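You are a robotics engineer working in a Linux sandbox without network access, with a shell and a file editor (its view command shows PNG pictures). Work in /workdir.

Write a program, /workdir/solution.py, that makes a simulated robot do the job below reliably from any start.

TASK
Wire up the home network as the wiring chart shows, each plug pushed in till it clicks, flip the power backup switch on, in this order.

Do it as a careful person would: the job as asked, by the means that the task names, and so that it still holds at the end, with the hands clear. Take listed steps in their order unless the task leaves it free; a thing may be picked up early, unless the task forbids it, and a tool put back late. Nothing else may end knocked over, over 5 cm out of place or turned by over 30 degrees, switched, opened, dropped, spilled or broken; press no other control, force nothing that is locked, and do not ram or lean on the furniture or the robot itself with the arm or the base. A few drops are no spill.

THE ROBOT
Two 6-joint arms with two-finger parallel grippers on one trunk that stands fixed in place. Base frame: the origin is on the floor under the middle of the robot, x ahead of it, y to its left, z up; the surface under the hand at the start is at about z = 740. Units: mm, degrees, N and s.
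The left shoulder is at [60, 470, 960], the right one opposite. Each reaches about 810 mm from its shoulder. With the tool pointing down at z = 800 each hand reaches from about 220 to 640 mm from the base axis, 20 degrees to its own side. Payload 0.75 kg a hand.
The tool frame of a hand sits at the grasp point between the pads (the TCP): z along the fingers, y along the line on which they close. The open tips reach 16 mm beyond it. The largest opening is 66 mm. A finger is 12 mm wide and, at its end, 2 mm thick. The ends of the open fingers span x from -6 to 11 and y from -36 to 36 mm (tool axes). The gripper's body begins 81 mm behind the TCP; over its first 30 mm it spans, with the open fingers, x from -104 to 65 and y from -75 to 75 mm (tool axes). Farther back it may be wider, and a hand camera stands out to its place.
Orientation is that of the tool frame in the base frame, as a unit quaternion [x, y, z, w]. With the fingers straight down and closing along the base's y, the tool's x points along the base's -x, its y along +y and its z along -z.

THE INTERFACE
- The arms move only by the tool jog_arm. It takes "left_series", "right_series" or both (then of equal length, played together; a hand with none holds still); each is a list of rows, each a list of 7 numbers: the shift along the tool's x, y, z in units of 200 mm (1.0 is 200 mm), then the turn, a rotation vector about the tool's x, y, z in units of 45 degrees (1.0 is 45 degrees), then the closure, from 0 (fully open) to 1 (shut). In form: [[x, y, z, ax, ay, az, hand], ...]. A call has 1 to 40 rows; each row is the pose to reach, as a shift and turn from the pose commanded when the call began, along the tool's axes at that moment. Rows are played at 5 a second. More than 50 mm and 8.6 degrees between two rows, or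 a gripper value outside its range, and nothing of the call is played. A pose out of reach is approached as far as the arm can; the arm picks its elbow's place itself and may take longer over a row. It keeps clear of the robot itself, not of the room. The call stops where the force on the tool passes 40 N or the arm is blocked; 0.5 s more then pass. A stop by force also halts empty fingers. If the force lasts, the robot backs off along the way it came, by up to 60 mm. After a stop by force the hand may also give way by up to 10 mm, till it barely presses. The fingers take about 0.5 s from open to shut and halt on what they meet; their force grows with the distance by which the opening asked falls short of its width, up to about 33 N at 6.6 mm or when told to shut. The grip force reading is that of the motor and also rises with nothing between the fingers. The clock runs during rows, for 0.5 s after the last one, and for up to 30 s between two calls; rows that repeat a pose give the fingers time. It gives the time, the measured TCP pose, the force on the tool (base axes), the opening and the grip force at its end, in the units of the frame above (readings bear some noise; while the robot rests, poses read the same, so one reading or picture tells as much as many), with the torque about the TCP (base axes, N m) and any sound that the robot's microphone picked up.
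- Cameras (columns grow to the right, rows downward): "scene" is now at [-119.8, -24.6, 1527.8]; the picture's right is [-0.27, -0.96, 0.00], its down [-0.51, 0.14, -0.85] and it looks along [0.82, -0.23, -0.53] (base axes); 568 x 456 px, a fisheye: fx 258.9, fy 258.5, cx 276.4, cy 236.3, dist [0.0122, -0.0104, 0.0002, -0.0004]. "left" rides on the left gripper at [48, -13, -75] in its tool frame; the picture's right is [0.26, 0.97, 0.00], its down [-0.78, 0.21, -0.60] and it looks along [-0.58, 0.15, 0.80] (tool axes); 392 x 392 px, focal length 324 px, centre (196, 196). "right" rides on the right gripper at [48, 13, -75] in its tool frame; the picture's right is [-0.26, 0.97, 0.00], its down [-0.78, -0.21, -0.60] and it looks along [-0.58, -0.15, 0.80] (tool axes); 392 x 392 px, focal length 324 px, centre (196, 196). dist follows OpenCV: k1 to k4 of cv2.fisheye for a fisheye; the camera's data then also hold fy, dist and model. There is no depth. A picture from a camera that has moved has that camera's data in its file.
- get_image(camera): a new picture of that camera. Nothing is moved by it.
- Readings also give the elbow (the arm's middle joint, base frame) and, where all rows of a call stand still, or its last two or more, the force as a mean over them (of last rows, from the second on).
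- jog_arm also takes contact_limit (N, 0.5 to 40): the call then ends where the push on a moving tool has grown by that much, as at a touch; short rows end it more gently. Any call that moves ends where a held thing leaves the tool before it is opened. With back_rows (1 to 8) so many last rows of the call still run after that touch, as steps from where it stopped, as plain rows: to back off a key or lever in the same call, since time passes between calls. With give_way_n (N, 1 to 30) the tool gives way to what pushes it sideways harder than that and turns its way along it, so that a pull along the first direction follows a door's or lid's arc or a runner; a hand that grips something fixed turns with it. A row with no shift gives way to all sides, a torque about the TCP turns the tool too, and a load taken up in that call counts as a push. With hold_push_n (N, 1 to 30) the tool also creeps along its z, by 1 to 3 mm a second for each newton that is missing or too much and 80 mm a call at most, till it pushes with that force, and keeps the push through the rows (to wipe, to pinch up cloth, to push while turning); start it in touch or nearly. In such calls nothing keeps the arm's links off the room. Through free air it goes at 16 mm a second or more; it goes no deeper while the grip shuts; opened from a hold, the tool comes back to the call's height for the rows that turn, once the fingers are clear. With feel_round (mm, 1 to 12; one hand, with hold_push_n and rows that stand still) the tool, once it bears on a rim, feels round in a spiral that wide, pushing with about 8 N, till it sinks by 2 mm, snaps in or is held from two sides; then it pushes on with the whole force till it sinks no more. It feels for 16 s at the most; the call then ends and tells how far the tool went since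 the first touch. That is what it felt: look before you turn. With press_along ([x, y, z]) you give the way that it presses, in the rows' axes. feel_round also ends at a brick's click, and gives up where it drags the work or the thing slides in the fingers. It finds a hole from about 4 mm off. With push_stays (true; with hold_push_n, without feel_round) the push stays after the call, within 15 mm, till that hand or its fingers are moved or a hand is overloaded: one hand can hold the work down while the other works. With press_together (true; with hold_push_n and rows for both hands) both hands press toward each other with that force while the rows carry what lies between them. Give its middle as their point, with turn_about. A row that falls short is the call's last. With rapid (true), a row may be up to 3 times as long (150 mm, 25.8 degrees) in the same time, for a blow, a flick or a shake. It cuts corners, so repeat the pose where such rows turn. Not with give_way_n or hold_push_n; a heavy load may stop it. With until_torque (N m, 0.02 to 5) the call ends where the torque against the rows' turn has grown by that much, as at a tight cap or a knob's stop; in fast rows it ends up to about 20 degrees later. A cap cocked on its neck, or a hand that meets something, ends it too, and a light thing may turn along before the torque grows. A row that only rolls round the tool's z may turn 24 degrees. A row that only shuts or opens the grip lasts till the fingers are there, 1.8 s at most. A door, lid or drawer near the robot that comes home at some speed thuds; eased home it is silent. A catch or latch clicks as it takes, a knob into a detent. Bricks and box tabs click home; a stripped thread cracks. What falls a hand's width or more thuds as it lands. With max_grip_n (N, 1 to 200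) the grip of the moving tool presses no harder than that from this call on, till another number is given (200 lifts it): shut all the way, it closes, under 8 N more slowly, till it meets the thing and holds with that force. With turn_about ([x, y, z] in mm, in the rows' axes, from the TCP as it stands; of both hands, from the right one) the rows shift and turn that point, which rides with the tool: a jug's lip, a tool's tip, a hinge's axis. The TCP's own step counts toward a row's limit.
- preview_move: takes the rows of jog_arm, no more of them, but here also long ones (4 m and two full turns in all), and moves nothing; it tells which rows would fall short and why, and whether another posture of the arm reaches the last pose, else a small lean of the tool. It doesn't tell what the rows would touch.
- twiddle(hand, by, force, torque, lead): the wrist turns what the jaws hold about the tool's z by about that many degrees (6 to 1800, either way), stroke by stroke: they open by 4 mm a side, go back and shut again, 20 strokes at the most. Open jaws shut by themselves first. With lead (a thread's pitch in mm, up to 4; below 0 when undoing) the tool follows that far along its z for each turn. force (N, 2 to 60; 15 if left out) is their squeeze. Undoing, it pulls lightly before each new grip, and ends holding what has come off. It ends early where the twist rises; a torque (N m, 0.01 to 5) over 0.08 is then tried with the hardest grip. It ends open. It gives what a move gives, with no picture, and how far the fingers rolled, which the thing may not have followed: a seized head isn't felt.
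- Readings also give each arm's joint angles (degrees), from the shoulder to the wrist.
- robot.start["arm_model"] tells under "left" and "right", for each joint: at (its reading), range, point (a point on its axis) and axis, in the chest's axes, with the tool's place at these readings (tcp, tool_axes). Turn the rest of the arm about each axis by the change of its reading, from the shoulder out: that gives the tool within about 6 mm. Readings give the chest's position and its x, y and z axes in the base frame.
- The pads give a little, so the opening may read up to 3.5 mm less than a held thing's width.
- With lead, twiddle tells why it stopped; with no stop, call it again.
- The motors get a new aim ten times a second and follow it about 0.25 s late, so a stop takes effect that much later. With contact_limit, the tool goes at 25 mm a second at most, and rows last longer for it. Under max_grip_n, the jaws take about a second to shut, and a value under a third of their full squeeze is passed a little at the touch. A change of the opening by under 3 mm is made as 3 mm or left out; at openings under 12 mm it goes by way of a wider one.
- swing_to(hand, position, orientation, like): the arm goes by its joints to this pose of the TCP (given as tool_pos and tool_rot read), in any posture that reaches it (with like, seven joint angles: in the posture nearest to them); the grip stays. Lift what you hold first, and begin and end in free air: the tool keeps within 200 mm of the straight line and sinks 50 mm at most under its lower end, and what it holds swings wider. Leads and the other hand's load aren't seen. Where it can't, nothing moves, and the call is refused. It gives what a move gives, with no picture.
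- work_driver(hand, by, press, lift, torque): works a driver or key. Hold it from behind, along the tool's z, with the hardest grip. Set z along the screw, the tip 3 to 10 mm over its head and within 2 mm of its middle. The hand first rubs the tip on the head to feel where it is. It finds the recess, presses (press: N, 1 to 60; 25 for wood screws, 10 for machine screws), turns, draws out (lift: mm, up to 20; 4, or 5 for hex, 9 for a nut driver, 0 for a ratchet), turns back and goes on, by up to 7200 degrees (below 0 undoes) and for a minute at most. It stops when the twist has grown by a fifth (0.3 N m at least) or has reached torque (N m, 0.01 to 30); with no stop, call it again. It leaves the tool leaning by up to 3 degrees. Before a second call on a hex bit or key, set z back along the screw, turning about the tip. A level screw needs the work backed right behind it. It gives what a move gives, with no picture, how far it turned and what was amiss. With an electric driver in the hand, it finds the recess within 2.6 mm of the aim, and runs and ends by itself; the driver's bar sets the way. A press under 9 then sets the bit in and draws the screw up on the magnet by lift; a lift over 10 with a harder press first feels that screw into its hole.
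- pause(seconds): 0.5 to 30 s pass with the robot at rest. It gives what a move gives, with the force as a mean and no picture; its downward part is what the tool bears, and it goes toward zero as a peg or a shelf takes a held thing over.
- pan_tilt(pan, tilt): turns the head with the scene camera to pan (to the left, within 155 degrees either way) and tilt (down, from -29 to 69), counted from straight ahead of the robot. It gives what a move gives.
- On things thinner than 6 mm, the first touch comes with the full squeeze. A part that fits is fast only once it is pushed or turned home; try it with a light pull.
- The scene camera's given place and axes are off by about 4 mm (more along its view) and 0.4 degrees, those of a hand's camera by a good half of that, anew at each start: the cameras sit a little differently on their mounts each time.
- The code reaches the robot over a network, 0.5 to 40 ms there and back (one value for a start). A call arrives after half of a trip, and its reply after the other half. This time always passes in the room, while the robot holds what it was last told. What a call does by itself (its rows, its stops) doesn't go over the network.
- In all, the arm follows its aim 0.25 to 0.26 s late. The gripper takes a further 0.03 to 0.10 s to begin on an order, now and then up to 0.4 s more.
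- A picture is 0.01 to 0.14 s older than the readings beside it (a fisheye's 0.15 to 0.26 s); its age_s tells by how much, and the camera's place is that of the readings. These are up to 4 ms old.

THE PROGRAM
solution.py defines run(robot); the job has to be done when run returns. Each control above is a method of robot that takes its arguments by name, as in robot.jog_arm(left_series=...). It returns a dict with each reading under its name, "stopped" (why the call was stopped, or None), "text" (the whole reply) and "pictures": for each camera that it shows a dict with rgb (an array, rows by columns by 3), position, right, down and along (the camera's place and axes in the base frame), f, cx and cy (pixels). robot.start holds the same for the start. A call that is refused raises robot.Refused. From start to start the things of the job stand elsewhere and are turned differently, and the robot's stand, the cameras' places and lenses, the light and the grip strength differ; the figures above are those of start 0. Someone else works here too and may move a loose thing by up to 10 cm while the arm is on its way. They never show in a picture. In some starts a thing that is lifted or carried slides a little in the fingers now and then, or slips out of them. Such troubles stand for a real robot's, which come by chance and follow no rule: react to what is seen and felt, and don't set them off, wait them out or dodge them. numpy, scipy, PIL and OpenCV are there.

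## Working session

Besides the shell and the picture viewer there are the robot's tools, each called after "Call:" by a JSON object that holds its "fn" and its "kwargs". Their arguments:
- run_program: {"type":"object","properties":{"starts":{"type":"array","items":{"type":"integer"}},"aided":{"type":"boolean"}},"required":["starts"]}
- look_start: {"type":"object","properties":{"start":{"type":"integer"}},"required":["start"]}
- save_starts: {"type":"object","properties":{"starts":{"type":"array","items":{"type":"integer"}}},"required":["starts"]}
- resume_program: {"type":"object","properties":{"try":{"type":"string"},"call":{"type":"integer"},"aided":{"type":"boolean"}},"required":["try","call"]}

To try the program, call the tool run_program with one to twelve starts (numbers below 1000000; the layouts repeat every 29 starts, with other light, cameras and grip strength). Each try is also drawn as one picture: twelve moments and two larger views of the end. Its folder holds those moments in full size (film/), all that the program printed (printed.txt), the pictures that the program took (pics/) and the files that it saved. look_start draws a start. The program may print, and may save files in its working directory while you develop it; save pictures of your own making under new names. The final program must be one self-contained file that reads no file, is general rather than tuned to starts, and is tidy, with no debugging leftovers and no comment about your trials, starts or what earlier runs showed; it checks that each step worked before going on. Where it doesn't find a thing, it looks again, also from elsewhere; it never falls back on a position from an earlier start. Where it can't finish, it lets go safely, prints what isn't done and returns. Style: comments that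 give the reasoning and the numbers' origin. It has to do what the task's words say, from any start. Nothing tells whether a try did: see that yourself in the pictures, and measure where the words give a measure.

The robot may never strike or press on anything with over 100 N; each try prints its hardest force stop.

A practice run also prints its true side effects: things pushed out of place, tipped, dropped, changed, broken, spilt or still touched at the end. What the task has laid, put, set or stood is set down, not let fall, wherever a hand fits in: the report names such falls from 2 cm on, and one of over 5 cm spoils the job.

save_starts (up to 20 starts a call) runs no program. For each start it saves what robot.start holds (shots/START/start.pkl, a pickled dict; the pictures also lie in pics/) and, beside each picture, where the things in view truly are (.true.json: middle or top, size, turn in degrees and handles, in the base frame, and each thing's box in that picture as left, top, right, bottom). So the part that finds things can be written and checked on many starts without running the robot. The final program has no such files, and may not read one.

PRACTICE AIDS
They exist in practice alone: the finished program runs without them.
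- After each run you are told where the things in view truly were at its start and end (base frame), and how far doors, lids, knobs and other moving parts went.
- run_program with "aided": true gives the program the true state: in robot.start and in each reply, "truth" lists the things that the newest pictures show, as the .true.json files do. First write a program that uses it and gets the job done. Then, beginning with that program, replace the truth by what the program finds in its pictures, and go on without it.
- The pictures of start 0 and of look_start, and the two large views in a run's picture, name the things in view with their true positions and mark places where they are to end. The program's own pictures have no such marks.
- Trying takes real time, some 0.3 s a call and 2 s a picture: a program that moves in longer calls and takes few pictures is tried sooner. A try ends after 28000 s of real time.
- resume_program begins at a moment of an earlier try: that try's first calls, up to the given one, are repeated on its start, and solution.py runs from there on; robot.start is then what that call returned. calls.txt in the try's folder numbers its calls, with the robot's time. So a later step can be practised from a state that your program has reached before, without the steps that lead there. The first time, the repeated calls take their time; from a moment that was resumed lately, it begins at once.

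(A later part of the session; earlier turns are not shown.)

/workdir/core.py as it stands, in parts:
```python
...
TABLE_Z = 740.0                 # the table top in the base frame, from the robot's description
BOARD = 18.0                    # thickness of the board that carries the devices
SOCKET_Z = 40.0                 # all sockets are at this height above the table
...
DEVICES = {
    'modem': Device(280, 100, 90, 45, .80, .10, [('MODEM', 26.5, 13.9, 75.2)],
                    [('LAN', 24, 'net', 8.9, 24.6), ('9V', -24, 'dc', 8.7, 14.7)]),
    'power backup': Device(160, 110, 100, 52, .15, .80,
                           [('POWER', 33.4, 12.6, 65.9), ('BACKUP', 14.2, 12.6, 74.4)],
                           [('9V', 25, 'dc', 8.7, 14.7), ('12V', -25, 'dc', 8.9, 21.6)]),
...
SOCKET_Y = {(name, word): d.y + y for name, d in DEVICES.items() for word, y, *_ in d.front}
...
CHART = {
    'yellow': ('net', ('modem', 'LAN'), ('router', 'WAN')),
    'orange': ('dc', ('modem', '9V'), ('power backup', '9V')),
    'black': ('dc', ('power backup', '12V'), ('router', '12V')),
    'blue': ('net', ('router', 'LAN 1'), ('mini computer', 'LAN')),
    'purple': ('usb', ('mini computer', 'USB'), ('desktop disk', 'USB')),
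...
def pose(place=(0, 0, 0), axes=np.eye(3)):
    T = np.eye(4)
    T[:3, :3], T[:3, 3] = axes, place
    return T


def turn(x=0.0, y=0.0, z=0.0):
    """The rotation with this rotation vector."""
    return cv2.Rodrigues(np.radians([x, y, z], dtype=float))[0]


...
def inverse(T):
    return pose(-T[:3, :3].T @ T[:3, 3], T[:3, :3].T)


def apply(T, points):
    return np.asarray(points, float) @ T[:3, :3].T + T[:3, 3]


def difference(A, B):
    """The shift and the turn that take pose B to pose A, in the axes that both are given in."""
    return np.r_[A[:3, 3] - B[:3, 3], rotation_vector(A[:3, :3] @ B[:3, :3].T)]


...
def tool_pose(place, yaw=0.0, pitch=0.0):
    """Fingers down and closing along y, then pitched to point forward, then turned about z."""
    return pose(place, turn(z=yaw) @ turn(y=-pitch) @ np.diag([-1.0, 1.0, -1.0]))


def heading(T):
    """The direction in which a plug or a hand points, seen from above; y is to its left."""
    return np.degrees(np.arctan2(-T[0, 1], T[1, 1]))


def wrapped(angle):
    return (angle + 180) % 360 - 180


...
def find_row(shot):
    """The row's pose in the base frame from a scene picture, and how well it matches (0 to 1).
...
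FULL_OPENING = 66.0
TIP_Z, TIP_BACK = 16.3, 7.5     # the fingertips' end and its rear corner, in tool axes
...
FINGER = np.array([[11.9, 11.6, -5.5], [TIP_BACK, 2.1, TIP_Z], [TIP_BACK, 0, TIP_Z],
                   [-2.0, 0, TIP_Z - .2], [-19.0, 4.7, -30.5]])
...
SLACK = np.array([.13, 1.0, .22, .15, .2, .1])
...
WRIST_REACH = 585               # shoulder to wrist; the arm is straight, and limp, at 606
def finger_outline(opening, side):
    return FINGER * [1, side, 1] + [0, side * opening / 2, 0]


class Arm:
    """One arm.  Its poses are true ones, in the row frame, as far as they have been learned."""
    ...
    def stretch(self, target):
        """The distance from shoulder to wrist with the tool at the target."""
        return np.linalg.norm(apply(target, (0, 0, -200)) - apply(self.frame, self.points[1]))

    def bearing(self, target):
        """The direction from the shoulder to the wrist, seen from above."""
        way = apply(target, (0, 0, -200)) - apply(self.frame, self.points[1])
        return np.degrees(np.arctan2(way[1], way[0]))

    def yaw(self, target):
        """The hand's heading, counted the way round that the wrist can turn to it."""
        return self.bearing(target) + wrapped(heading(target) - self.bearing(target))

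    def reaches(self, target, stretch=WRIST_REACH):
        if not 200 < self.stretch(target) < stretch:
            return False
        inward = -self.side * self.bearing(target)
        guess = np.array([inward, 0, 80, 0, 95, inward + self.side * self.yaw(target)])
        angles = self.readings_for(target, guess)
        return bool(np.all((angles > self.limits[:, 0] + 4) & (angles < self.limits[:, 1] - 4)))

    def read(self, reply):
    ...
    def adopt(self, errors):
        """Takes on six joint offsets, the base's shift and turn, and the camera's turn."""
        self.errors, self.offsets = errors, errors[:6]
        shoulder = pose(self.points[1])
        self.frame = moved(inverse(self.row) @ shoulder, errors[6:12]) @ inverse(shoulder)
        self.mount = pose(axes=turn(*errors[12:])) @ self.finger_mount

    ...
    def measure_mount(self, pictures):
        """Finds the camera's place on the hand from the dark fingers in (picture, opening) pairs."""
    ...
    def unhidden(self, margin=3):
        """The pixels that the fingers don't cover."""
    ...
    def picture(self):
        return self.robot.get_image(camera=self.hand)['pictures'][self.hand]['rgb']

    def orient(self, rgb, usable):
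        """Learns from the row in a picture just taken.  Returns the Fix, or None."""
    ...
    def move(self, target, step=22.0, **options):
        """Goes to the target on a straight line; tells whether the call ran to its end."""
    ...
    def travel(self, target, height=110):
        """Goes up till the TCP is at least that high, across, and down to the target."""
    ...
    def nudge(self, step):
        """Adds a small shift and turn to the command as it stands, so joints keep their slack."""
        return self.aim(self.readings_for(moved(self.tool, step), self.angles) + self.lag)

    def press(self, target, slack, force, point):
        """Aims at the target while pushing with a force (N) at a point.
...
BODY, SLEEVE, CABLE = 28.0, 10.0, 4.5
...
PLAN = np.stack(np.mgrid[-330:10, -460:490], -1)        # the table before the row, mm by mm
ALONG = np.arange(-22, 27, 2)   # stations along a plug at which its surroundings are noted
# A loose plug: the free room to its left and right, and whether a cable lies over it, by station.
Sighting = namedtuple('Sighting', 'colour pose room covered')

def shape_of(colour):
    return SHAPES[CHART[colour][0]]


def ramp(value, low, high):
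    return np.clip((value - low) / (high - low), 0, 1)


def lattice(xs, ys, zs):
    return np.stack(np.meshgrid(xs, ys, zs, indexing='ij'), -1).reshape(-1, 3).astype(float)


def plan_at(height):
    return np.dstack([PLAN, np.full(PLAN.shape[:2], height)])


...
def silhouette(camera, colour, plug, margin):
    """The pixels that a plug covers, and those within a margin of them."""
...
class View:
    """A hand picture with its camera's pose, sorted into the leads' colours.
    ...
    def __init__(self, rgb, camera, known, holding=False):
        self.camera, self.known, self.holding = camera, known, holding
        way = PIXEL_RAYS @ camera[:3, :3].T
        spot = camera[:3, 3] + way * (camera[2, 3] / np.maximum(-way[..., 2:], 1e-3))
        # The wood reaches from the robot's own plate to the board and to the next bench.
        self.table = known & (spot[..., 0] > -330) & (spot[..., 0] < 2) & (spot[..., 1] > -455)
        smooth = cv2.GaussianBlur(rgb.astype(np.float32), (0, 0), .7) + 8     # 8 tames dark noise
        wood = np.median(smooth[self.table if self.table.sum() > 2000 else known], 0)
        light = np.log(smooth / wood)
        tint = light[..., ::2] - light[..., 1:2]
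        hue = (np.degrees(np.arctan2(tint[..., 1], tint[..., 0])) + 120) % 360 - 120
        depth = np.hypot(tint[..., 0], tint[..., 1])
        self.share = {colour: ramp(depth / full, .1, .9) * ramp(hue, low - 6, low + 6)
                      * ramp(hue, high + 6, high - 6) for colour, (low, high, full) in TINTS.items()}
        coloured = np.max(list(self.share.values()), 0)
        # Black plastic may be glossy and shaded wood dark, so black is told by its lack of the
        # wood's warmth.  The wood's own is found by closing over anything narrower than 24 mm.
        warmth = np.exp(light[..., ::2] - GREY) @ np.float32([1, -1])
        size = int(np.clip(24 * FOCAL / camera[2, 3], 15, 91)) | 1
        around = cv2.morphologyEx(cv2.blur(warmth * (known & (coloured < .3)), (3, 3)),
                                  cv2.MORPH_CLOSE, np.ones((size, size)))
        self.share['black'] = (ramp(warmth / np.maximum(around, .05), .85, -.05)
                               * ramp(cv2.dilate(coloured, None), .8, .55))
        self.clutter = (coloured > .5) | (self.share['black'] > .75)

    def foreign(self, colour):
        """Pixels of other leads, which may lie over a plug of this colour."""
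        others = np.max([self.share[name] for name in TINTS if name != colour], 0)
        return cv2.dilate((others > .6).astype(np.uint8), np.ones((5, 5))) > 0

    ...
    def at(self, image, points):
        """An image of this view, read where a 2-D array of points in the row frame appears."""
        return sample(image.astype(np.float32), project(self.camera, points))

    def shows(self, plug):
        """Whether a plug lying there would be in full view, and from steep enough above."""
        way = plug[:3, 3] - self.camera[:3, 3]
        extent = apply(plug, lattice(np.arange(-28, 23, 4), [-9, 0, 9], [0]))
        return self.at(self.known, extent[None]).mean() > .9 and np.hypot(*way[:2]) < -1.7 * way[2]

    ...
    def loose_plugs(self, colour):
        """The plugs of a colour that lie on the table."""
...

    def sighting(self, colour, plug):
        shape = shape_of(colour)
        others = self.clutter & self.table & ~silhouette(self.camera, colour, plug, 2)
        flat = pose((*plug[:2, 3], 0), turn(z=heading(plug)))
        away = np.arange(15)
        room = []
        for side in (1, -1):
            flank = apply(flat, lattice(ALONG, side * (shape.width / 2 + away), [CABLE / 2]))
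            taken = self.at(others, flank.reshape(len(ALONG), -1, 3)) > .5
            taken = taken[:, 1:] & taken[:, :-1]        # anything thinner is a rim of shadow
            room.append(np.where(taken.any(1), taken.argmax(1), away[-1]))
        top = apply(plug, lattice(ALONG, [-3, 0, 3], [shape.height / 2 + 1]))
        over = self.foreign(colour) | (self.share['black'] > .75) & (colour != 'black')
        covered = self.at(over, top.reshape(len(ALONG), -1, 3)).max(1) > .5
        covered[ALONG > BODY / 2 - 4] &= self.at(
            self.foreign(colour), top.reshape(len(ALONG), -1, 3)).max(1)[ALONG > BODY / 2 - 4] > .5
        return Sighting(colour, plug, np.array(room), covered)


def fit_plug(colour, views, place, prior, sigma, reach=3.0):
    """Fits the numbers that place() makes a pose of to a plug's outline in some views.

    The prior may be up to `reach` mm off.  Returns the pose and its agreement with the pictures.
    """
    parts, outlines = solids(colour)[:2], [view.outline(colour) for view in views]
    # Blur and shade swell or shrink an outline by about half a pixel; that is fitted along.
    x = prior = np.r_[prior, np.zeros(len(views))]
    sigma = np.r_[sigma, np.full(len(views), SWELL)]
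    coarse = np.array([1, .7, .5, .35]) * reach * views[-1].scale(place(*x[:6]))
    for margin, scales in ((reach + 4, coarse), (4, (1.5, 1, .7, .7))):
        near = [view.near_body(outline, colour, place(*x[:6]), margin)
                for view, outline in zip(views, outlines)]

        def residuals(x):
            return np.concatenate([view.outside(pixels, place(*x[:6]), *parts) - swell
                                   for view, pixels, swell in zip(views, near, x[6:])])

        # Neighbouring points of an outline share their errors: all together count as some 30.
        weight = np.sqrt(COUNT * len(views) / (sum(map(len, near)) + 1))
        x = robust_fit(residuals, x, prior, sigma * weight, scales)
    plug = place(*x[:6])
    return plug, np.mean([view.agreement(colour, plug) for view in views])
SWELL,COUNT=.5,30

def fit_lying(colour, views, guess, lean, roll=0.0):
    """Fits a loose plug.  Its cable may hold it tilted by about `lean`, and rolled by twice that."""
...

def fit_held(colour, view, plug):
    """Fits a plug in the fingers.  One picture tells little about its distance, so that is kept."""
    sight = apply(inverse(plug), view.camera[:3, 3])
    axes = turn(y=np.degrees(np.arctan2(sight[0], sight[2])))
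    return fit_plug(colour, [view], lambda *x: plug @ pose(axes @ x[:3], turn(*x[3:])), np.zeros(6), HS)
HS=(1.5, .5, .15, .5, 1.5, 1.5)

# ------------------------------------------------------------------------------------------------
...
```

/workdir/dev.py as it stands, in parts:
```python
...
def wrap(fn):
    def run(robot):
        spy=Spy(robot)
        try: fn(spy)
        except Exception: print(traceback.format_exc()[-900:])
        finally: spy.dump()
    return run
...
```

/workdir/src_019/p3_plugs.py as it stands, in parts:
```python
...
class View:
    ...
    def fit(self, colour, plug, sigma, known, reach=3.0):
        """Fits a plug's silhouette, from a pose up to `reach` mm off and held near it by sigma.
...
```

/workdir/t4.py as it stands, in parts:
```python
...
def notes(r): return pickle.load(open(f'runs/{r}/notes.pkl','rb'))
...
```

```bash
cd /workdir; python - <<'EOF'
s=open('src/p3_plugs.py').read()
s=s.replace("np.full(len(views), SWELL)","np.full(len(views), .5)").replace("np.sqrt(COUNT *","np.sqrt(30 *").replace("SWELL,COUNT=.5,30\n","\n")
s=s.replace('''    return fit_plug(colour, [view], lambda *x: plug @ pose(axes @ x[:3], turn(*x[3:])), np.zeros(6), HS)
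HS=(1.5, .5, .15, .5, 1.5, 1.5)
''','''    return fit_plug(colour, [view], lambda *x: plug @ pose(axes @ x[:3], turn(*x[3:])), np.zeros(6),
                    (doubt, .5, doubt / 10, .5, doubt, 1.5), 2 * doubt)
''').replace("def fit_held(colour, view, plug):","def fit_held(colour, view, plug, doubt=1.5):")
s=s.replace("'colour pose room covered')","'colour pose room covered view')")
s=s.replace('''        self.clutter = (coloured > .5) | (self.share['black'] > .75)
''','''        self.lead = {colour: share > (.75 if colour == 'black' else .5)
                     for colour, share in self.share.items()}
''')
a=s.index("    def sighting(self, colour, plug):");b=s.index("def fit_plug(")
s=s[:a]+'''    def sighting(self, colour, plug):
        shape = shape_of(colour)
        others = (np.any(list(self.lead.values()), 0) & self.table
                  & ~silhouette(self.camera, colour, plug, 2))
        flat = pose((*plug[:2, 3], 0), turn(z=heading(plug)))
        away = np.arange(15)
        room = []
        for side in (1, -1):
            flank = apply(flat, lattice(ALONG, side * (shape.width / 2 + away), [CABLE / 2]))
            taken = self.at(others, flank.reshape(len(ALONG), -1, 3)) > .5
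            taken = taken[:, 1:] & taken[:, :-1]        # anything thinner is a rim of shadow
            room.append(np.where(taken.any(1), taken.argmax(1), away[-1]))
        top = apply(flat, lattice(ALONG, [-3, 0, 3], [shape.height + 1])).reshape(len(ALONG), -1, 3)
        covered = self.at(self.foreign(colour), top).max(1) > .5
        if colour != 'black':           # near the nose, black can't be told from its metal
            covered |= (self.at(self.lead['black'], top).max(1) > .5) & (ALONG < BODY / 2 - 3)
        return Sighting(colour, plug, np.array(room), covered, self)


'''+s[b:]
open('src/p3_plugs.py','w').write(s)
h=open('src/p0_head.py').read()
h=h.replace('''    """The direction in which a plug or a hand points, seen from above; y is to its left."""
    return np.degrees(np.arctan2(-T[0, 1], T[1, 1]))
''','''    """The direction in which a plug points, seen from above."""
    return np.degrees(np.arctan2(T[1, 0], T[0, 0]))
''')
open('src/p0_head.py','w').write(h)
a=open('src/p2_arm.py').read()
a=a.replace("return self.bearing(target) + wrapped(heading(target) - self.bearing(target))","return self.bearing(target) + wrapped(heading(target) + 180 - self.bearing(target))")
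open('src/p2_arm.py','w').write(a)
EOF
grep -n "heading" src/p1_row.py src/p2_arm.py
cat > src/p4_job.py <<'EOF'

# ------------------------------------------------------------------------------------------------
# Planning grasps
# ------------------------------------------------------------------------------------------------
# At a pitch of 22 the fingers' front edges are upright and stay clear of a device's front; at 42
# the back of the hand is still 15 mm over the cables.  The more pitch, the farther the reach.
PITCHES = (22, 26, 30, 34, 38, 42)
# A way to take a plug.  With no socket it serves only to lay the plug down in a better place.
Grasp = namedtuple('Grasp', 'cost arm tool opening socket')


def home(socket):
    """The pose of a plug that is pushed home: its body touches the device."""
    return pose((-BODY / 2, SOCKET_Y[socket], SOCKET_Z))


def keyed(colour):
    return CHART[colour][0] in ('net', 'usb')


def hold(colour, pitch, along=0.0):
    """The tool in the frame of a plug, with the fingertips 1.2 mm over the plug's underside."""
    tips = apply(tool_pose((0, 0, 0), 0, pitch), FINGER[2:4])
    return tool_pose((along - tips[:, 0].mean(), 0,
                      1.2 - shape_of(colour).height / 2 - tips[:, 2].min()), 0, pitch)


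def lowest_tip(tool, opening):
    return min(apply(tool, finger_outline(opening, side)[1:4])[:, 2].min() for side in (-1, 1))


def roll_of(plug):
    return np.degrees(np.arctan2(plug[2, 1], plug[2, 2]))


def hand_points(opening):
    """Points on the fingers and on the gripper's body, in tool axes, from the description."""
    fingers = [lattice(np.linspace(-2 - 35 * t, TIP_BACK + 19.5 * t, 3),
                       np.outer([-1, 1], opening / 2 + np.array([0, 2.1 + 40 * t])).ravel(),
                       [TIP_Z - (TIP_Z + 81) * t]) for t in np.linspace(0, 1, 14)]
    body = lattice(np.linspace(-104, 68, 9), np.linspace(-75, 75, 9), [-78, -111])
    return np.vstack(fingers + [body])


def obstacles(sockets):
    """Boxes (low and high corner) that the hand keeps out of, given the sockets that hold plugs."""
    boxes = [[(0, d.y - d.width / 2, 0), (d.depth, d.y + d.width / 2, BOARD + d.height + 3)]
             for d in DEVICES.values()]
    boxes += [[(4, -438, 0), (115, 338, BOARD)],
              [(85, -90, 0), (115, 90, 135)],           # the router's aerials
              [(135, -999, 0), (999, 999, 400)],        # the chart behind the row
              [(-400, 490, 0), (135, 999, 65)]]         # other people's things to the left
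    boxes += [[(-BODY - SLEEVE, SOCKET_Y[s] - 8, SOCKET_Z - 7), (0, SOCKET_Y[s] + 8, SOCKET_Z + 7)]
              for s in sockets]
    return np.array(boxes, float)


def collides(tool, opening, boxes, margin=2.0):
    points = apply(tool, hand_points(opening))[:, None]
    return bool(((points > boxes[:, 0] - margin) & (points < boxes[:, 1] + margin)).all(-1).any())


def finger_places(sighting):
    """Where the fingers may come down: cost, place along the plug, height, room left and right."""
    places = []
    for along in (0, -3, 3, -6, 6, -9):
        under = (ALONG >= along - 10) & (ALONG <= along + 7)    # a finger's length at cable height
        room = sighting.room[:, under].min(1)
        cost = abs(along) / 20 + 6 * sighting.covered[under].any() + sighting.covered.any()
        if room.min() >= 4:     # enough for the tip, whose slanted back then pushes a cable away
            places.append((cost + max(0, 9 - room.min()) / 4, along, 1.2, np.clip(room - 2, 2, 8)))
        places.append((cost + 3 - room.min() / 10, along, CABLE + .7, np.array([5, 5])))
    return places


def tool_at(sighting, pitch, along, low, room):
    """The tool's pose and opening for taking a plug, with the fingertips `low` over the table."""
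    shape, roll = shape_of(sighting.colour), roll_of(sighting.pose)
    # The fingers right a plug that is rolled by 20 degrees but jam on its corners from 30 on, so
    # the hand leans by the rest; at 40 degrees the gripper's body comes down to the cables.
    lean = np.sign(roll) * np.clip(abs(roll) - 18, 0, 40)
    rest = np.radians(abs(roll - lean))
    room = np.minimum(room, max(4, 8 - abs(lean) / 2))
    opening = shape.width * np.cos(rest) + (shape.height - 2 * shape.rounding) * np.sin(rest) + room.sum()
    frame = sighting.pose @ pose(axes=turn(x=lean - roll)) @ pose((0, (room[0] - room[1]) / 2, 0))
    tool = frame @ hold(sighting.colour, pitch, along)
    return pose(frame[:3, 2] / frame[2, 2] * max(0, low - lowest_tip(tool, opening))) @ tool, opening


# ------------------------------------------------------------------------------------------------
# The job
# ------------------------------------------------------------------------------------------------
class Setback(Exception):
    """A step didn't work; the job goes on from a new look."""


class Job:
    def __init__(self, robot):
        self.robot = robot
        self.arms = []
        self.active = None
        self.middle = 0.0               # the row's y straight ahead of the robot
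        self.seated = {}                # socket: colour
        self.loose = []                 # Sightings
        self.traces = {colour: np.zeros(PLAN.shape[:2], np.float32) for colour in CHART}
        self.parting = {}               # colour: the y between a lead's two loose ends
        self.setbacks = Counter()       # by colour
        self.held = None                # colour, and pose in the tool frame as last seen
        self.gripped = None             # that pose when the fingers had just shut

    # ---- getting to know the place

    def prepare(self):
        """Finds the row, then lets each arm learn its errors from pictures of it."""
        arms = [Arm(self.robot, hand, pose()) for hand in ('left', 'right')]
        for arm in arms:                # out of the scene camera's way
            arm.move(tool_pose((300, 420 * arm.side, TABLE_Z + 310)))
        for pan, tilt in ((0, 48), (-15, 40), (15, 55)):
            self.robot.pan_tilt(pan=pan, tilt=tilt)
            row, score = find_row(self.robot.get_image(camera='scene')['pictures']['scene'])
            if score > .6:
                break
        else:
            raise Setback('the row of devices was not found')
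        self.arms, self.middle = arms, -row[1, 3]
        for arm in arms:
            arm.row = row
            arm.adopt(arm.errors)
        for arm in arms:
            self.use(arm)
            self.calibrate(arm)

    def calibrate(self, arm):
        # From high and safe to low and close, with all joints at various angles.
        views = [tool_pose((x, self.middle + y * arm.side, z), yaw * arm.side, pitch)
                 for x, y, z, yaw, pitch in (
                     (-150, 250, 170, 0, 10), (-100, 330, 130, -25, 5), (-110, 300, 70, -20, 30),
                     (-80, 200, 65, 20, 20), (-140, 130, 120, 25, 25), (-90, 60, 110, -20, 25),
                     (-60, 30, 60, 0, 35), (-160, 50, 70, -15, 20))]
        arm.move(views[0])
        pictures = []
        for opening in (30, FULL_OPENING):
            arm.grip(opening)
            pictures.append((arm.picture(), arm.opening))
        arm.measure_mount(pictures)
        for view in views:
            arm.move(view)
            arm.orient(arm.picture(), arm.unhidden())
        if len(arm.fixes) < 5:
            raise Setback(f'the {arm.hand} hand could not make out the row')

    def park(self, arm):
        arm.travel(tool_pose((-220, self.middle + 420 * arm.side, 250)))

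    def use(self, arm):
        """Only one arm works at a time; the other waits high up on its own side."""
        if self.active not in (None, arm):
            self.park(self.active)
        self.active = arm

    # ---- looking

    def observe(self):
        """Takes a picture with the working hand, and learns from the row in it."""
        arm = self.active
        rgb, known = arm.picture(), arm.unhidden()
        for socket, colour in self.seated.items():
            known &= ~silhouette(arm.camera, colour, home(socket), 4)
        own = self.held and silhouette(arm.camera, self.held[0], arm.tool @ self.held[1], 8)
        arm.orient(rgb, known & ~own if self.held else known)
        return View(rgb, arm.camera, known, bool(self.held))

    def face(self, point, distance, yaw=0.0, arms=None):
        """Brings a hand's camera over a point, as steeply as it can be.  Tells whether one can."""
        arms = arms or sorted(self.arms, key=lambda arm: -arm.side * (point[1] - self.middle))
        for pitch, turned, arm in ((p, y, a) for p in range(-20, 41, 10) for a in arms
                                   for y in (yaw, -25 * a.side)):
            tool = tool_pose((0, 0, 0), turned, pitch)
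            # The fingers hide the lower part of the picture, so the point goes above its middle.
            tool = pose(point - apply(tool @ arm.mount, (0, -.1 * distance, distance))) @ tool
            if tool[2, 3] > 75 and arm.reaches(tool) and not collides(
                    tool, FULL_OPENING, obstacles(self.seated), 12):
                self.use(arm)
                arm.travel(tool)
                if arm.opening < 50:
                    arm.grip(FULL_OPENING)
                return True
        return False

    def look(self, point, *how):
        """Looks down on a point and notes what lies around it.  Returns the View, or None."""
        if not self.face(np.array(point, float), *how):
            return None
        view = self.observe()
        seen = view.at(view.table, plan_at(CABLE)) > .9
        for colour, trace in self.traces.items():
            trace[seen] = view.at(view.lead[colour], plan_at(CABLE))[seen]
        found = [plug for colour in CHART if self.open_sockets(colour)
                 for plug in view.loose_plugs(colour)]
        self.loose = found + [old for old in self.loose if not view.shows(old.pose) and not any(
            new.colour == old.colour and np.linalg.norm((new.pose - old.pose)[:2, 3]) < 25
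            for new in found)]
        for colour in CHART:
            if len(self.sighted(colour)) == 2:
                self.parting[colour] = np.mean([plug.pose[1, 3] for plug in self.sighted(colour)])
        return view

    def open_sockets(self, colour):
        return [socket for socket in CHART[colour][1:] if socket not in self.seated]

    def sighted(self, colour):
        return [plug for plug in self.loose if plug.colour == colour]

    def search(self, colours, places, yaw=0.0):
        """Looks at one place after another till no loose plug of these colours is missing."""
        for x, y in places:
            if all(len(self.sighted(c)) >= len(self.open_sockets(c)) for c in colours):
                return
            self.look((x, y, 0), 290, yaw)

    def sweep(self, count):
        """Searches the whole table, each time from other places and directions."""
        x, shift, yaw = ((-115, 0, 0), (-215, 75, 0), (-70, -50, -40), (-130, 40, 40))[count % 4]
        # Pictures from 290 mm span 340 mm, so places 150 mm apart show everything twice.
        ys = np.arange(-380, 400, 150) + shift
        self.search(CHART, [(x, y) for y in ys[::-self.active.side]], yaw)

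    # ---- choosing

    def inserters(self, colour, socket):
        """The arms and pitches with which a plug can be pushed into a socket, best first."""
        ways = [(pitch / 100 + max(0, arm.stretch(home(socket) @ hold(colour, pitch)) - 555) / 25,
                 arm, pitch) for arm in self.arms for pitch in PITCHES]
        return sorted((way for way in ways if way[0] < 1.9), key=lambda way: way[0])

    def socket_for(self, plug):
        """With both ends loose the left one gets the left socket, so the lead isn't crossed."""
        sockets = sorted(self.open_sockets(plug.colour), key=SOCKET_Y.get)
        parting = self.parting.get(plug.colour, np.mean([SOCKET_Y[s] for s in sockets]))
        return sockets[-1] if plug.pose[1, 3] > parting else sockets[0]

    def plan_grasp(self, plug, arms=None):
        """The cheapest grasp of a loose plug, or None."""
        socket, boxes = self.socket_for(plug), obstacles(self.seated)
        ways = [(*way, socket) for way in self.inserters(plug.colour, socket)]
        ways += [(2.2 + abs(pitch - 26) / 100, arm, pitch, None) for arm in self.arms
                 for pitch in (26, 34, 42, 10, 0, -15)]
        options = [(cost + effort, arm, aim if low < CABLE else None, (pitch, along, low, room))
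                   for cost, along, low, room in finger_places(plug)
                   for effort, arm, pitch, aim in ways if arm in (arms or self.arms)]
        for cost, arm, aim, how in sorted(options, key=lambda option: option[0]):
            tool, opening = tool_at(plug, *how)
            if (arm.stretch(tool) < WRIST_REACH and not collides(tool, opening, boxes)
                    and arm.reaches(tool) and arm.reaches(pose((0, 0, 30)) @ tool, WRIST_REACH + 5)):
                return Grasp(cost, arm, tool, opening, aim)
        return None

    def priority(self, plug, grasp):
        """Low for a plug that is easy to take now and that makes no trouble for the others."""
        def shadow(y, other):
            """How badly a plug in a socket at y, and its cable, would cover another plug."""
            return np.exp(-((other.pose[1, 3] - y) / 35) ** 2) * (1 + 2 * ramp(other.pose[0, 3], -90, -50))

        colour, goal = plug.colour, SOCKET_Y[self.socket_for(plug)]
        harm = sum(shadow(goal, other) for other in self.loose if other is not plug)
        danger = sum(shadow(y, plug) for socket, y in SOCKET_Y.items() if socket not in self.seated)
        # An end that is carried across the other one twists the lead, which then rolls that one
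        # over.  A round plug can still be plugged in so; a keyed one can't.
        crossing = 0.0
        if len(self.open_sockets(colour)) == 2:
            outward = np.sign(goal - np.mean([SOCKET_Y[s] for s in CHART[colour][1:]]))
            crossing = ramp((self.parting.get(colour, goal) - goal) * outward, -30, 30)
        return (grasp.cost + harm - .3 * danger + (12 if keyed(colour) else 5) * crossing
                + 1.5 * self.setbacks[colour] + .3 * (grasp.arm is not self.active))

    def choose(self, close):
        """The best plug to take next and its grasp; one in the close view needs no second look."""
        grasps = [(plug, self.plan_grasp(plug)) for plug in self.loose]
        return min(((plug, grasp) for plug, grasp in grasps if grasp), default=(None, None),
                   key=lambda pair: self.priority(*pair) - .6 * (pair[0].view is close))

    # ---- taking and laying down

    def take(self, plug, grasp):
        """Grips a plug that has just been looked at, and lifts it.  Returns the grasp used."""
        arm, colour, shape = grasp.arm, plug.colour, shape_of(plug.colour)
        self.use(arm)
        arm.grip(max(34, grasp.opening))
        if not arm.travel(pose((0, 0, 28)) @ grasp.tool, 90):
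            raise Setback('the way to the plug was blocked')
        # With the view from above, this one from behind tells how the plug is tilted and rolled.
        views = [plug.view, self.observe()]
        lying, agreement = max((fit_lying(colour, views, plug.pose, 8, roll) for roll in (-15, 15)),
                               key=lambda fit: fit[1])
        if agreement < .7:
            raise Setback('the plug is no longer where it was')
        grasp = self.plan_grasp(plug._replace(pose=lying), [arm])
        if grasp is None:
            raise Setback('the plug lies so that the hand can\'t take it')
        self.come_down(grasp, shape.height)
        arm.grip(0)
        # The pads give by about 1 mm.  A wider grip has caught a cable as well.
        if not -2.5 < arm.opening - shape.width < 1:
            raise Setback(f'the fingers closed to {arm.opening:.1f} mm')
        # The fingers have centred the plug and turned it into their plane.
        seen = inverse(arm.tool) @ lying
        tilt = np.degrees(np.arctan2(-seen[2, 0], seen[0, 0]))
        self.gripped = pose(seen[:3, 3] * [1, 0, 1], turn(y=tilt))
        self.held = colour, self.gripped
        if plug.covered.any() or lying[0, 3] > -70:     # out from under whatever is over it
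            arm.move(pose(turn(z=heading(lying)) @ (-35, 0, 6)) @ arm.tool, step=8)
        arm.move(pose((0, 0, 45)) @ arm.tool, step=12)
        return grasp

    def come_down(self, grasp, height):
        """Lowers the open fingers beside a plug: first over its top, then straight down."""
        arm, up = grasp.arm, np.cross(grasp.tool[:3, 1], np.cross((0, 0, 1), grasp.tool[:3, 1]))
        if grasp.opening < 30:
            arm.grip(grasp.opening)
        arm.move(pose(up * (height + 4)) @ grasp.tool)
        for above in (height + 1, height - 1):
            arm.nudge(difference(pose(up * above) @ grasp.tool, arm.tool))
        for above in np.linspace(height - 1, 0, 4)[1:]:
            arm.nudge(difference(pose(up * above) @ grasp.tool, arm.tool) * [.5, .5, 1, .5, .5, .5])
        arm.lag = np.clip(arm.lag, -SLACK, SLACK)

    def check_grip(self):
        """Measures the held plug anew, and makes sure that it still sits as it was gripped."""
        arm, colour = self.active, self.held[0]
        if arm.opening < shape_of(colour).width - 3.5:
            self.held = None
            raise Setback('the plug slipped out of the fingers')
        view = self.observe()
        plug, agreement = fit_held(colour, view, arm.tool @ self.gripped)
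        if agreement < .75:
            plug, agreement = fit_held(colour, view, arm.tool @ self.gripped, 5)
        self.held = colour, inverse(arm.tool) @ plug
        slip = difference(self.held[1], self.gripped)
        if agreement < .6 or np.linalg.norm(slip[:3]) > 4 or np.linalg.norm(slip[3:]) > 8:
            raise Setback('the plug has shifted in the fingers')

    def free_spot(self, plug, socket):
        """A clear place where the held plug can be laid, and taken again for its socket.

        A cable that is bent or pushed together throws its plug about, so the plug is swung round
        the lead's middle, about 170 mm behind where it lay.
        """
        arm, colour, grip = self.active, plug.colour, inverse(self.held[1])
        mess = sum(trace for name, trace in self.traces.items() if name != colour)
        mess = cv2.blur(mess, (39, 61)) + 2 * cv2.blur(mess, (23, 41))
        ways = self.inserters(colour, socket)
        ways = [way for way in ways if way[0] < ways[0][0] + .3]
        bend = apply(plug.pose, (-170, 0, 0))
        alone = len(self.open_sockets(colour)) == 1     # the other end can't follow
        spots = []
        for x, y in lattice(np.arange(-250, -75, 10), np.arange(-400, 400, 8), [0])[:, :2].astype(int):
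            natural = np.degrees(np.arctan2(y - bend[1], x - bend[0]))
            cost = (20 * mess[x - PLAN[0, 0, 0], y - PLAN[0, 0, 1]] + abs(x + 130) / 300
                    + (abs(y - plug.pose[1, 3]) + abs(y - SOCKET_Y[socket])) / 300
                    + abs(np.hypot(x - bend[0], y - bend[1]) - 170) / (60 if alone else 200))
            spots += [(cost + abs(off) / (40 if alone else 200), (x, y), natural + off)
                      for off in (-40, -20, 0, 20, 40)]
        for _, place, yaw in sorted(spots):
            spot = pose((*place, shape_of(colour).height / 2), turn(z=yaw))
            if (arm.stretch(spot @ grip) < WRIST_REACH and any(
                    other.stretch(spot @ hold(colour, pitch)) < WRIST_REACH - 20 for _, other, pitch in ways)
                    and arm.reaches(spot @ grip)):
                return spot
        return pose((-170, self.middle + 30 * arm.side, shape_of(colour).height / 2))

    def lay_down(self, spot):
        arm = self.active
        tool = spot @ inverse(self.held[1])
        tool = pose((0, 0, max(0, .8 - lowest_tip(tool, 0)))) @ tool
        arm.travel(pose((0, 0, 20)) @ tool, 80)
        arm.move(pose((0, 0, 5)) @ tool, step=6)
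        arm.move(tool, step=3)
        self.let_go()

    def let_go(self):
        arm = self.active
        arm.grip(min(FULL_OPENING, arm.opening + 12))
        self.held = None
        arm.move(pose((-8, 0, 45)) @ arm.tool, step=12)

    # ---- plugging in

    def push(self, socket, offset):
        """One try at the socket with the tip set off by (y, z).  Returns how it ended, and where."""
        arm, (colour, held) = self.active, self.held
        nose = shape_of(colour).nose
        tip = held @ pose((BODY / 2 + nose, 0, 0))
        mouth = np.array([0, SOCKET_Y[socket], SOCKET_Z])
        goal = pose(mouth + (0, *offset))
        # Once all joints have taken up their slack in a run-up, small steps stay within 0.5 mm.
        arm.move(pose((-24, 0, 0)) @ goal @ inverse(tip))
        slack = []
        for _ in range(20):
            off = difference(arm.tool @ tip, goal)
            if off[0] > (-2.2 if np.hypot(*off[1:3]) < .9 else -1):
                break
            if not arm.nudge(np.r_[3.5 if off[0] < -8 else 1.5 if off[0] < -2.2 else .6, -.4 * off[1:]]):
                return 'blocked', None
            slack.append(arm.lag)
        if np.hypot(*off[1:3]) > 1.3 or len(slack) < 3:
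            return 'blocked', None
        slack, force, landed = np.mean(slack[-3:], 0), 0.0, None
        for _ in range(40):
            before = (arm.tool @ tip)[:3, 3]
            # Outside, the tip is steered to the goal; inside, the socket guides it.
            aside = (goal[:3, 3] - before) * [0, .5, .5] * (before[0] < 1.2)
            going = arm.press(pose(before + aside + (1.2, 0, 0)) @ inverse(tip), slack, (force, 0, 0), before)
            now = (arm.tool @ tip)[:3, 3] - mouth
            if landed is None and now[0] > -.3:
                landed = now[1:]
            if 'snap' in str(arm.reply.get('heard')) and now[0] > nose - 5:
                if going:               # a last push, to be sure that it is all the way in
                    arm.press(pose((.6, 0, 0)) @ arm.tool, slack, (min(force, 12), 0, 0), before)
                ending = 'home'
                break
            # On a device's front the tip gives by under 1 mm.  With 11 N it is 4 mm into a
            # socket; these take up to 19 N, and with the joints' friction 40 N stop the arm.
            ending = 'missed' if now[0] < 2.4 else 'stuck'
            if not going or force > (11 if ending == 'missed' else 22):
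                break
            # The arm's spring is about 2.6 N per mm: what the step fell short is asked as force.
            force = max(0, force + 2.6 * (1.2 - (now[0] - before[0])))
        arm.aim(arm.angles)
        return ending, now[1:] if landed is None else landed

    def plug_in(self, socket):
        """Pushes the held plug home.  After a miss the likeliest place left is tried next."""
        arm, colour = self.active, self.held[0]
        away = pose((-shape_of(colour).nose - 42, 0, 0)) @ home(socket)
        places = lattice(np.arange(-5, 5.1, .25), np.arange(-6, 6.1, .25), [0])[:, :2]
        belief = (1 + (places ** 2 / [1.0, 1.7]).sum(1) / 3) ** -2.5

        def catches(landed):            # a socket's funnel takes a tip that is 1.5 mm off
            return ramp(np.abs(places - landed).max(1), 2.0, 1.0)

        arm.travel(away @ inverse(self.held[1]), 90)
        offset, endings = np.zeros(2), Counter()
        while endings.total() < 9 and endings['stuck'] < 3 and endings['missed'] < 5:
            self.check_grip()
            tool = home(socket) @ inverse(self.held[1])
            if not arm.reaches(tool, 600) or collides(tool, arm.opening, obstacles([]), -1):
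                raise Setback('the plug has tipped in the fingers')
            ending, landed = self.push(socket, offset)
            if ending == 'home':
                self.seated[socket] = colour
                self.let_go()
                return
            endings[ending] += 1
            if ending != 'blocked':
                belief = belief * (1 - (.9 if ending == 'missed' else .6) * catches(landed))
                offset = max(places[::7], key=lambda place: belief @ catches(place))
            arm.move(pose((-8, 0, 0)) @ arm.tool, step=2)
            arm.move(pose(((away - arm.tool @ self.held[1])[0, 3], 0, 0)) @ arm.tool, step=6)
        raise Setback('the plug would not go in')

    def handle(self, plug, grasp):
        """Takes a plug and plugs it in or lays it down, then looks where its lead has got to."""
        colour, socket = plug.colour, self.socket_for(plug)
        places = [other.pose[:2, 3] for other in self.sighted(colour) if other is not plug]
        self.loose = [other for other in self.loose if other.colour != colour]
        try:
            if self.take(plug, grasp).socket:
                self.plug_in(socket)
            else:
                self.setbacks[colour] += .3
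                self.check_grip()
        except Setback as setback:
            print(f'{colour} plug: {setback}')
            self.setbacks[colour] += 1
        if self.held:
            spot = self.free_spot(plug, socket)
            self.lay_down(spot)
            places.insert(0, spot[:2, 3])
        elif socket not in self.seated:
            if self.active.tool[2, 3] < 50:
                self.let_go()
            places.insert(0, plug.pose[:2, 3])
        # An end that is dragged follows the other one.
        between = (plug.pose[1, 3] + SOCKET_Y[socket]) / 2
        self.search([colour], places + [(-130, between), (-220, plug.pose[1, 3])])

    def wire(self):
        sweeps, close = 1, None
        self.sweep(0)
        for _ in range(150):
            if len(self.seated) == 2 * len(CHART) or sweeps > 9 or self.setbacks.total() > 14:
                return
            plug, grasp = self.choose(close)
            if plug is None:
                self.loose = []
                self.sweep(sweeps)
                sweeps += 1
            elif plug.view is close:
                self.handle(plug, grasp)
                close = None
            else:                       # things move, so a plug is taken only after a close look
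                close = self.look(plug.pose[:3, 3], 190, heading(plug.pose), [grasp.arm])
                self.loose = [other for other in self.loose if other is not plug]
EOF
cat > j1.py <<'EOF'
import os,sys
START=int(os.getcwd().split('start')[-1]) if 'start' in os.getcwd() else 0
YOFFS={2:-100,3:-50,11:100,12:50,14:-100,17:-50,19:100}
ORIGIN=np.array([548,85+YOFFS.get(START%29,0),740.])
def ypr(P): return Rotation.from_matrix(P[:3,:3]).as_euler('ZYX',degrees=True).round().astype(int)
class Dev(Job):
    def say(s,*a): print(f"[{len(s.robot.log)-1}]",*a,file=s.out,flush=True)
    def err(s,col,P):
        r=[r for n,k,r in s.robot.log if n=='get_image'][-1];c=apply(P,((shape_of(col).nose-10)/2,0,0))
        T=[t for t in r.get('truth',[]) if t['name'].startswith(col) and t['name'].endswith('plug') and np.linalg.norm(t['centre']-ORIGIN-c)<25]
        if not T: return None
        t=min(T,key=lambda t:np.linalg.norm(t['centre']-ORIGIN-c));return np.r_[turn(z=-heading(P))@(c-(t['centre']-ORIGIN)),ypr(P)[1]-(90-t['tilt'])].round(1)
    def observe(s):
        v=Job.observe(s);a=s.active;r=s.robot.log[-1][2]
        s.robot.notes.append(dict(call=len(s.robot.log)-1,tag=sys._getframe(1).f_code.co_name,hand=a.hand,rgb=r['pictures'][a.hand]['rgb'],camera=a.camera,tool=a.tool,mount=a.mount,free=v.known,opening=a.opening,truth=r.get('truth'),origin=ORIGIN,held=s.held,seated=dict(s.seated)))
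        return v
    def plan_grasp(s,plug,arms=None):
        g=Job.plan_grasp(s,plug,arms)
        if arms: s.say('  lies',ypr(plug.pose),'err',s.err(plug.colour,plug.pose),g and (g.socket,round(g.opening)))
        return g
    def sweep(s,c):
        s.say('SWEEP',c);Job.sweep(s,c);s.say('  found',[(p.colour[:3],*p.pose[:2,3].round().astype(int).tolist()) for p in s.loose])
    def take(s,plug,g):
        s.say('TAKE',plug.colour,plug.pose[:2,3].round(),f'yaw {heading(plug.pose):.0f} cost {g.cost:.1f} pri {s.priority(plug,g):.1f} {g.arm.hand} p{np.degrees(np.arccos(-g.tool[2,2])):.0f}',g.socket and SOCKET_Y[g.socket],'room',plug.room.min(1),'cov',plug.covered.sum(),'end',3-len(s.open_sockets(plug.colour)))
        try: return Job.take(s,plug,g)
        except Setback as e: s.say('  SETBACK',e);raise
    def check_grip(s):
        try: Job.check_grip(s)
        finally:
            if s.held: s.say(f'  held w{s.active.opening:.1f} d',difference(inverse(s.gripped)@s.held[1],pose())[[0,1,2,4,5]].round(1),'err',s.err(s.held[0],s.active.tool@s.held[1]))
    def plug_in(s,k):
        try: return Job.plug_in(s,k)
        except Setback as e: s.say('  SETBACK',e);raise
    def push(s,*a):
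        r=Job.push(s,*a);s.say('  push',r[0],a[1],r[1] if r[1] is None else r[1].round(1),f"x {(s.active.tool@s.held[1])[0,3]+14:.1f}");return r
    def lay_down(s,spot):
        s.say('  lay',spot[:2,3],round(heading(spot)));return Job.lay_down(s,spot)
def main(robot):
    j=Dev(robot);j.out=open('trace.txt','w');j.prepare();j.wire();print('seated',len(j.seated),len(robot.log),'calls')
run=wrap(main)
EOF
cat > tr.py <<'EOF'
import sys,glob,re
# compact trace: one line per TAKE; -a shows all, else only the troubled ones
allf='-a' in sys.argv
for pat in [a for a in sys.argv[1:] if a!='-a']:
  for d in sorted(glob.glob(f'/workdir/runs/{pat}*'),key=lambda d:int(d.split('start')[-1])):
    if '_start' in pat and not d.endswith(pat): continue
    try: L=open(d+'/trace.txt').read().splitlines()
    except OSError: continue
    rows=[]
    for l in L:
        l=re.sub(r'\s+',' ',l).replace('[ ','[').replace('. ',' ').replace('.]',']');k,_,r=l.partition(' ')
        if r.startswith('TAKE'): rows.append(k+re.sub(r' cost \S+','',r[4:]))
        elif r.startswith(('SWEEP','CHECK','SWITCH')): rows.append(k+' '+r)
        elif r.startswith('found'): rows[-1]+=' n=%d'%r.count('(')
        elif r.startswith('lies'): rows[-1]+=' '+r.split(' err')[0][5:]
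        elif r.startswith('push'): rows[-1]+=' '+{'home':'H','missed':'m','stuck':'s','blocked':'b'}[r.split()[1]]
        elif r.startswith('SETBACK'): rows[-1]+=' !'+r[12:40]
        elif r.startswith('lay'): rows[-1]+=' '+r
    print(d.split('/')[-1],L[-1].split()[0],'H',sum(' H' in r for r in rows),'m',sum(r.count(' m ') for r in rows),'b',sum(r.count(' b ') for r in rows))
    for r in rows:
        if allf or not (re.search(r'\]( b)*( m)?( b)* H$',r) or 'SWEEP 0 n=12' in r or r.endswith(' ok')): print('  ',r)
EOF
./build.sh j1.py; python -c "import ast;ast.parse(open('solution.py').read())"; python -c "
import core as C, numpy as np
T=C.tool_pose((0,0,0),30,22);print(C.heading(T));q=C.inverse(C.hold('blue',22));print(q.round(2), C.turn(y=np.degrees(np.arctan2(-q[2,0],q[0,0]))).round(2))"
```

```text
src/p2_arm.py:94:        """The hand's heading, counted the way round that the wrist can turn to it."""
src/p2_arm.py:95:        return self.bearing(target) + wrapped(heading(target) + 180 - self.bearing(target))
-150.0
[[-0.93  0.   -0.37  1.47]
 [ 0.    1.    0.    0.  ]
 [ 0.37  0.   -0.93 13.02]
 [ 0.    0.    0.    1.  ]] [[-0.93 -0.   -0.37]
 [ 0.    1.   -0.  ]
 [ 0.37  0.   -0.93]]
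```

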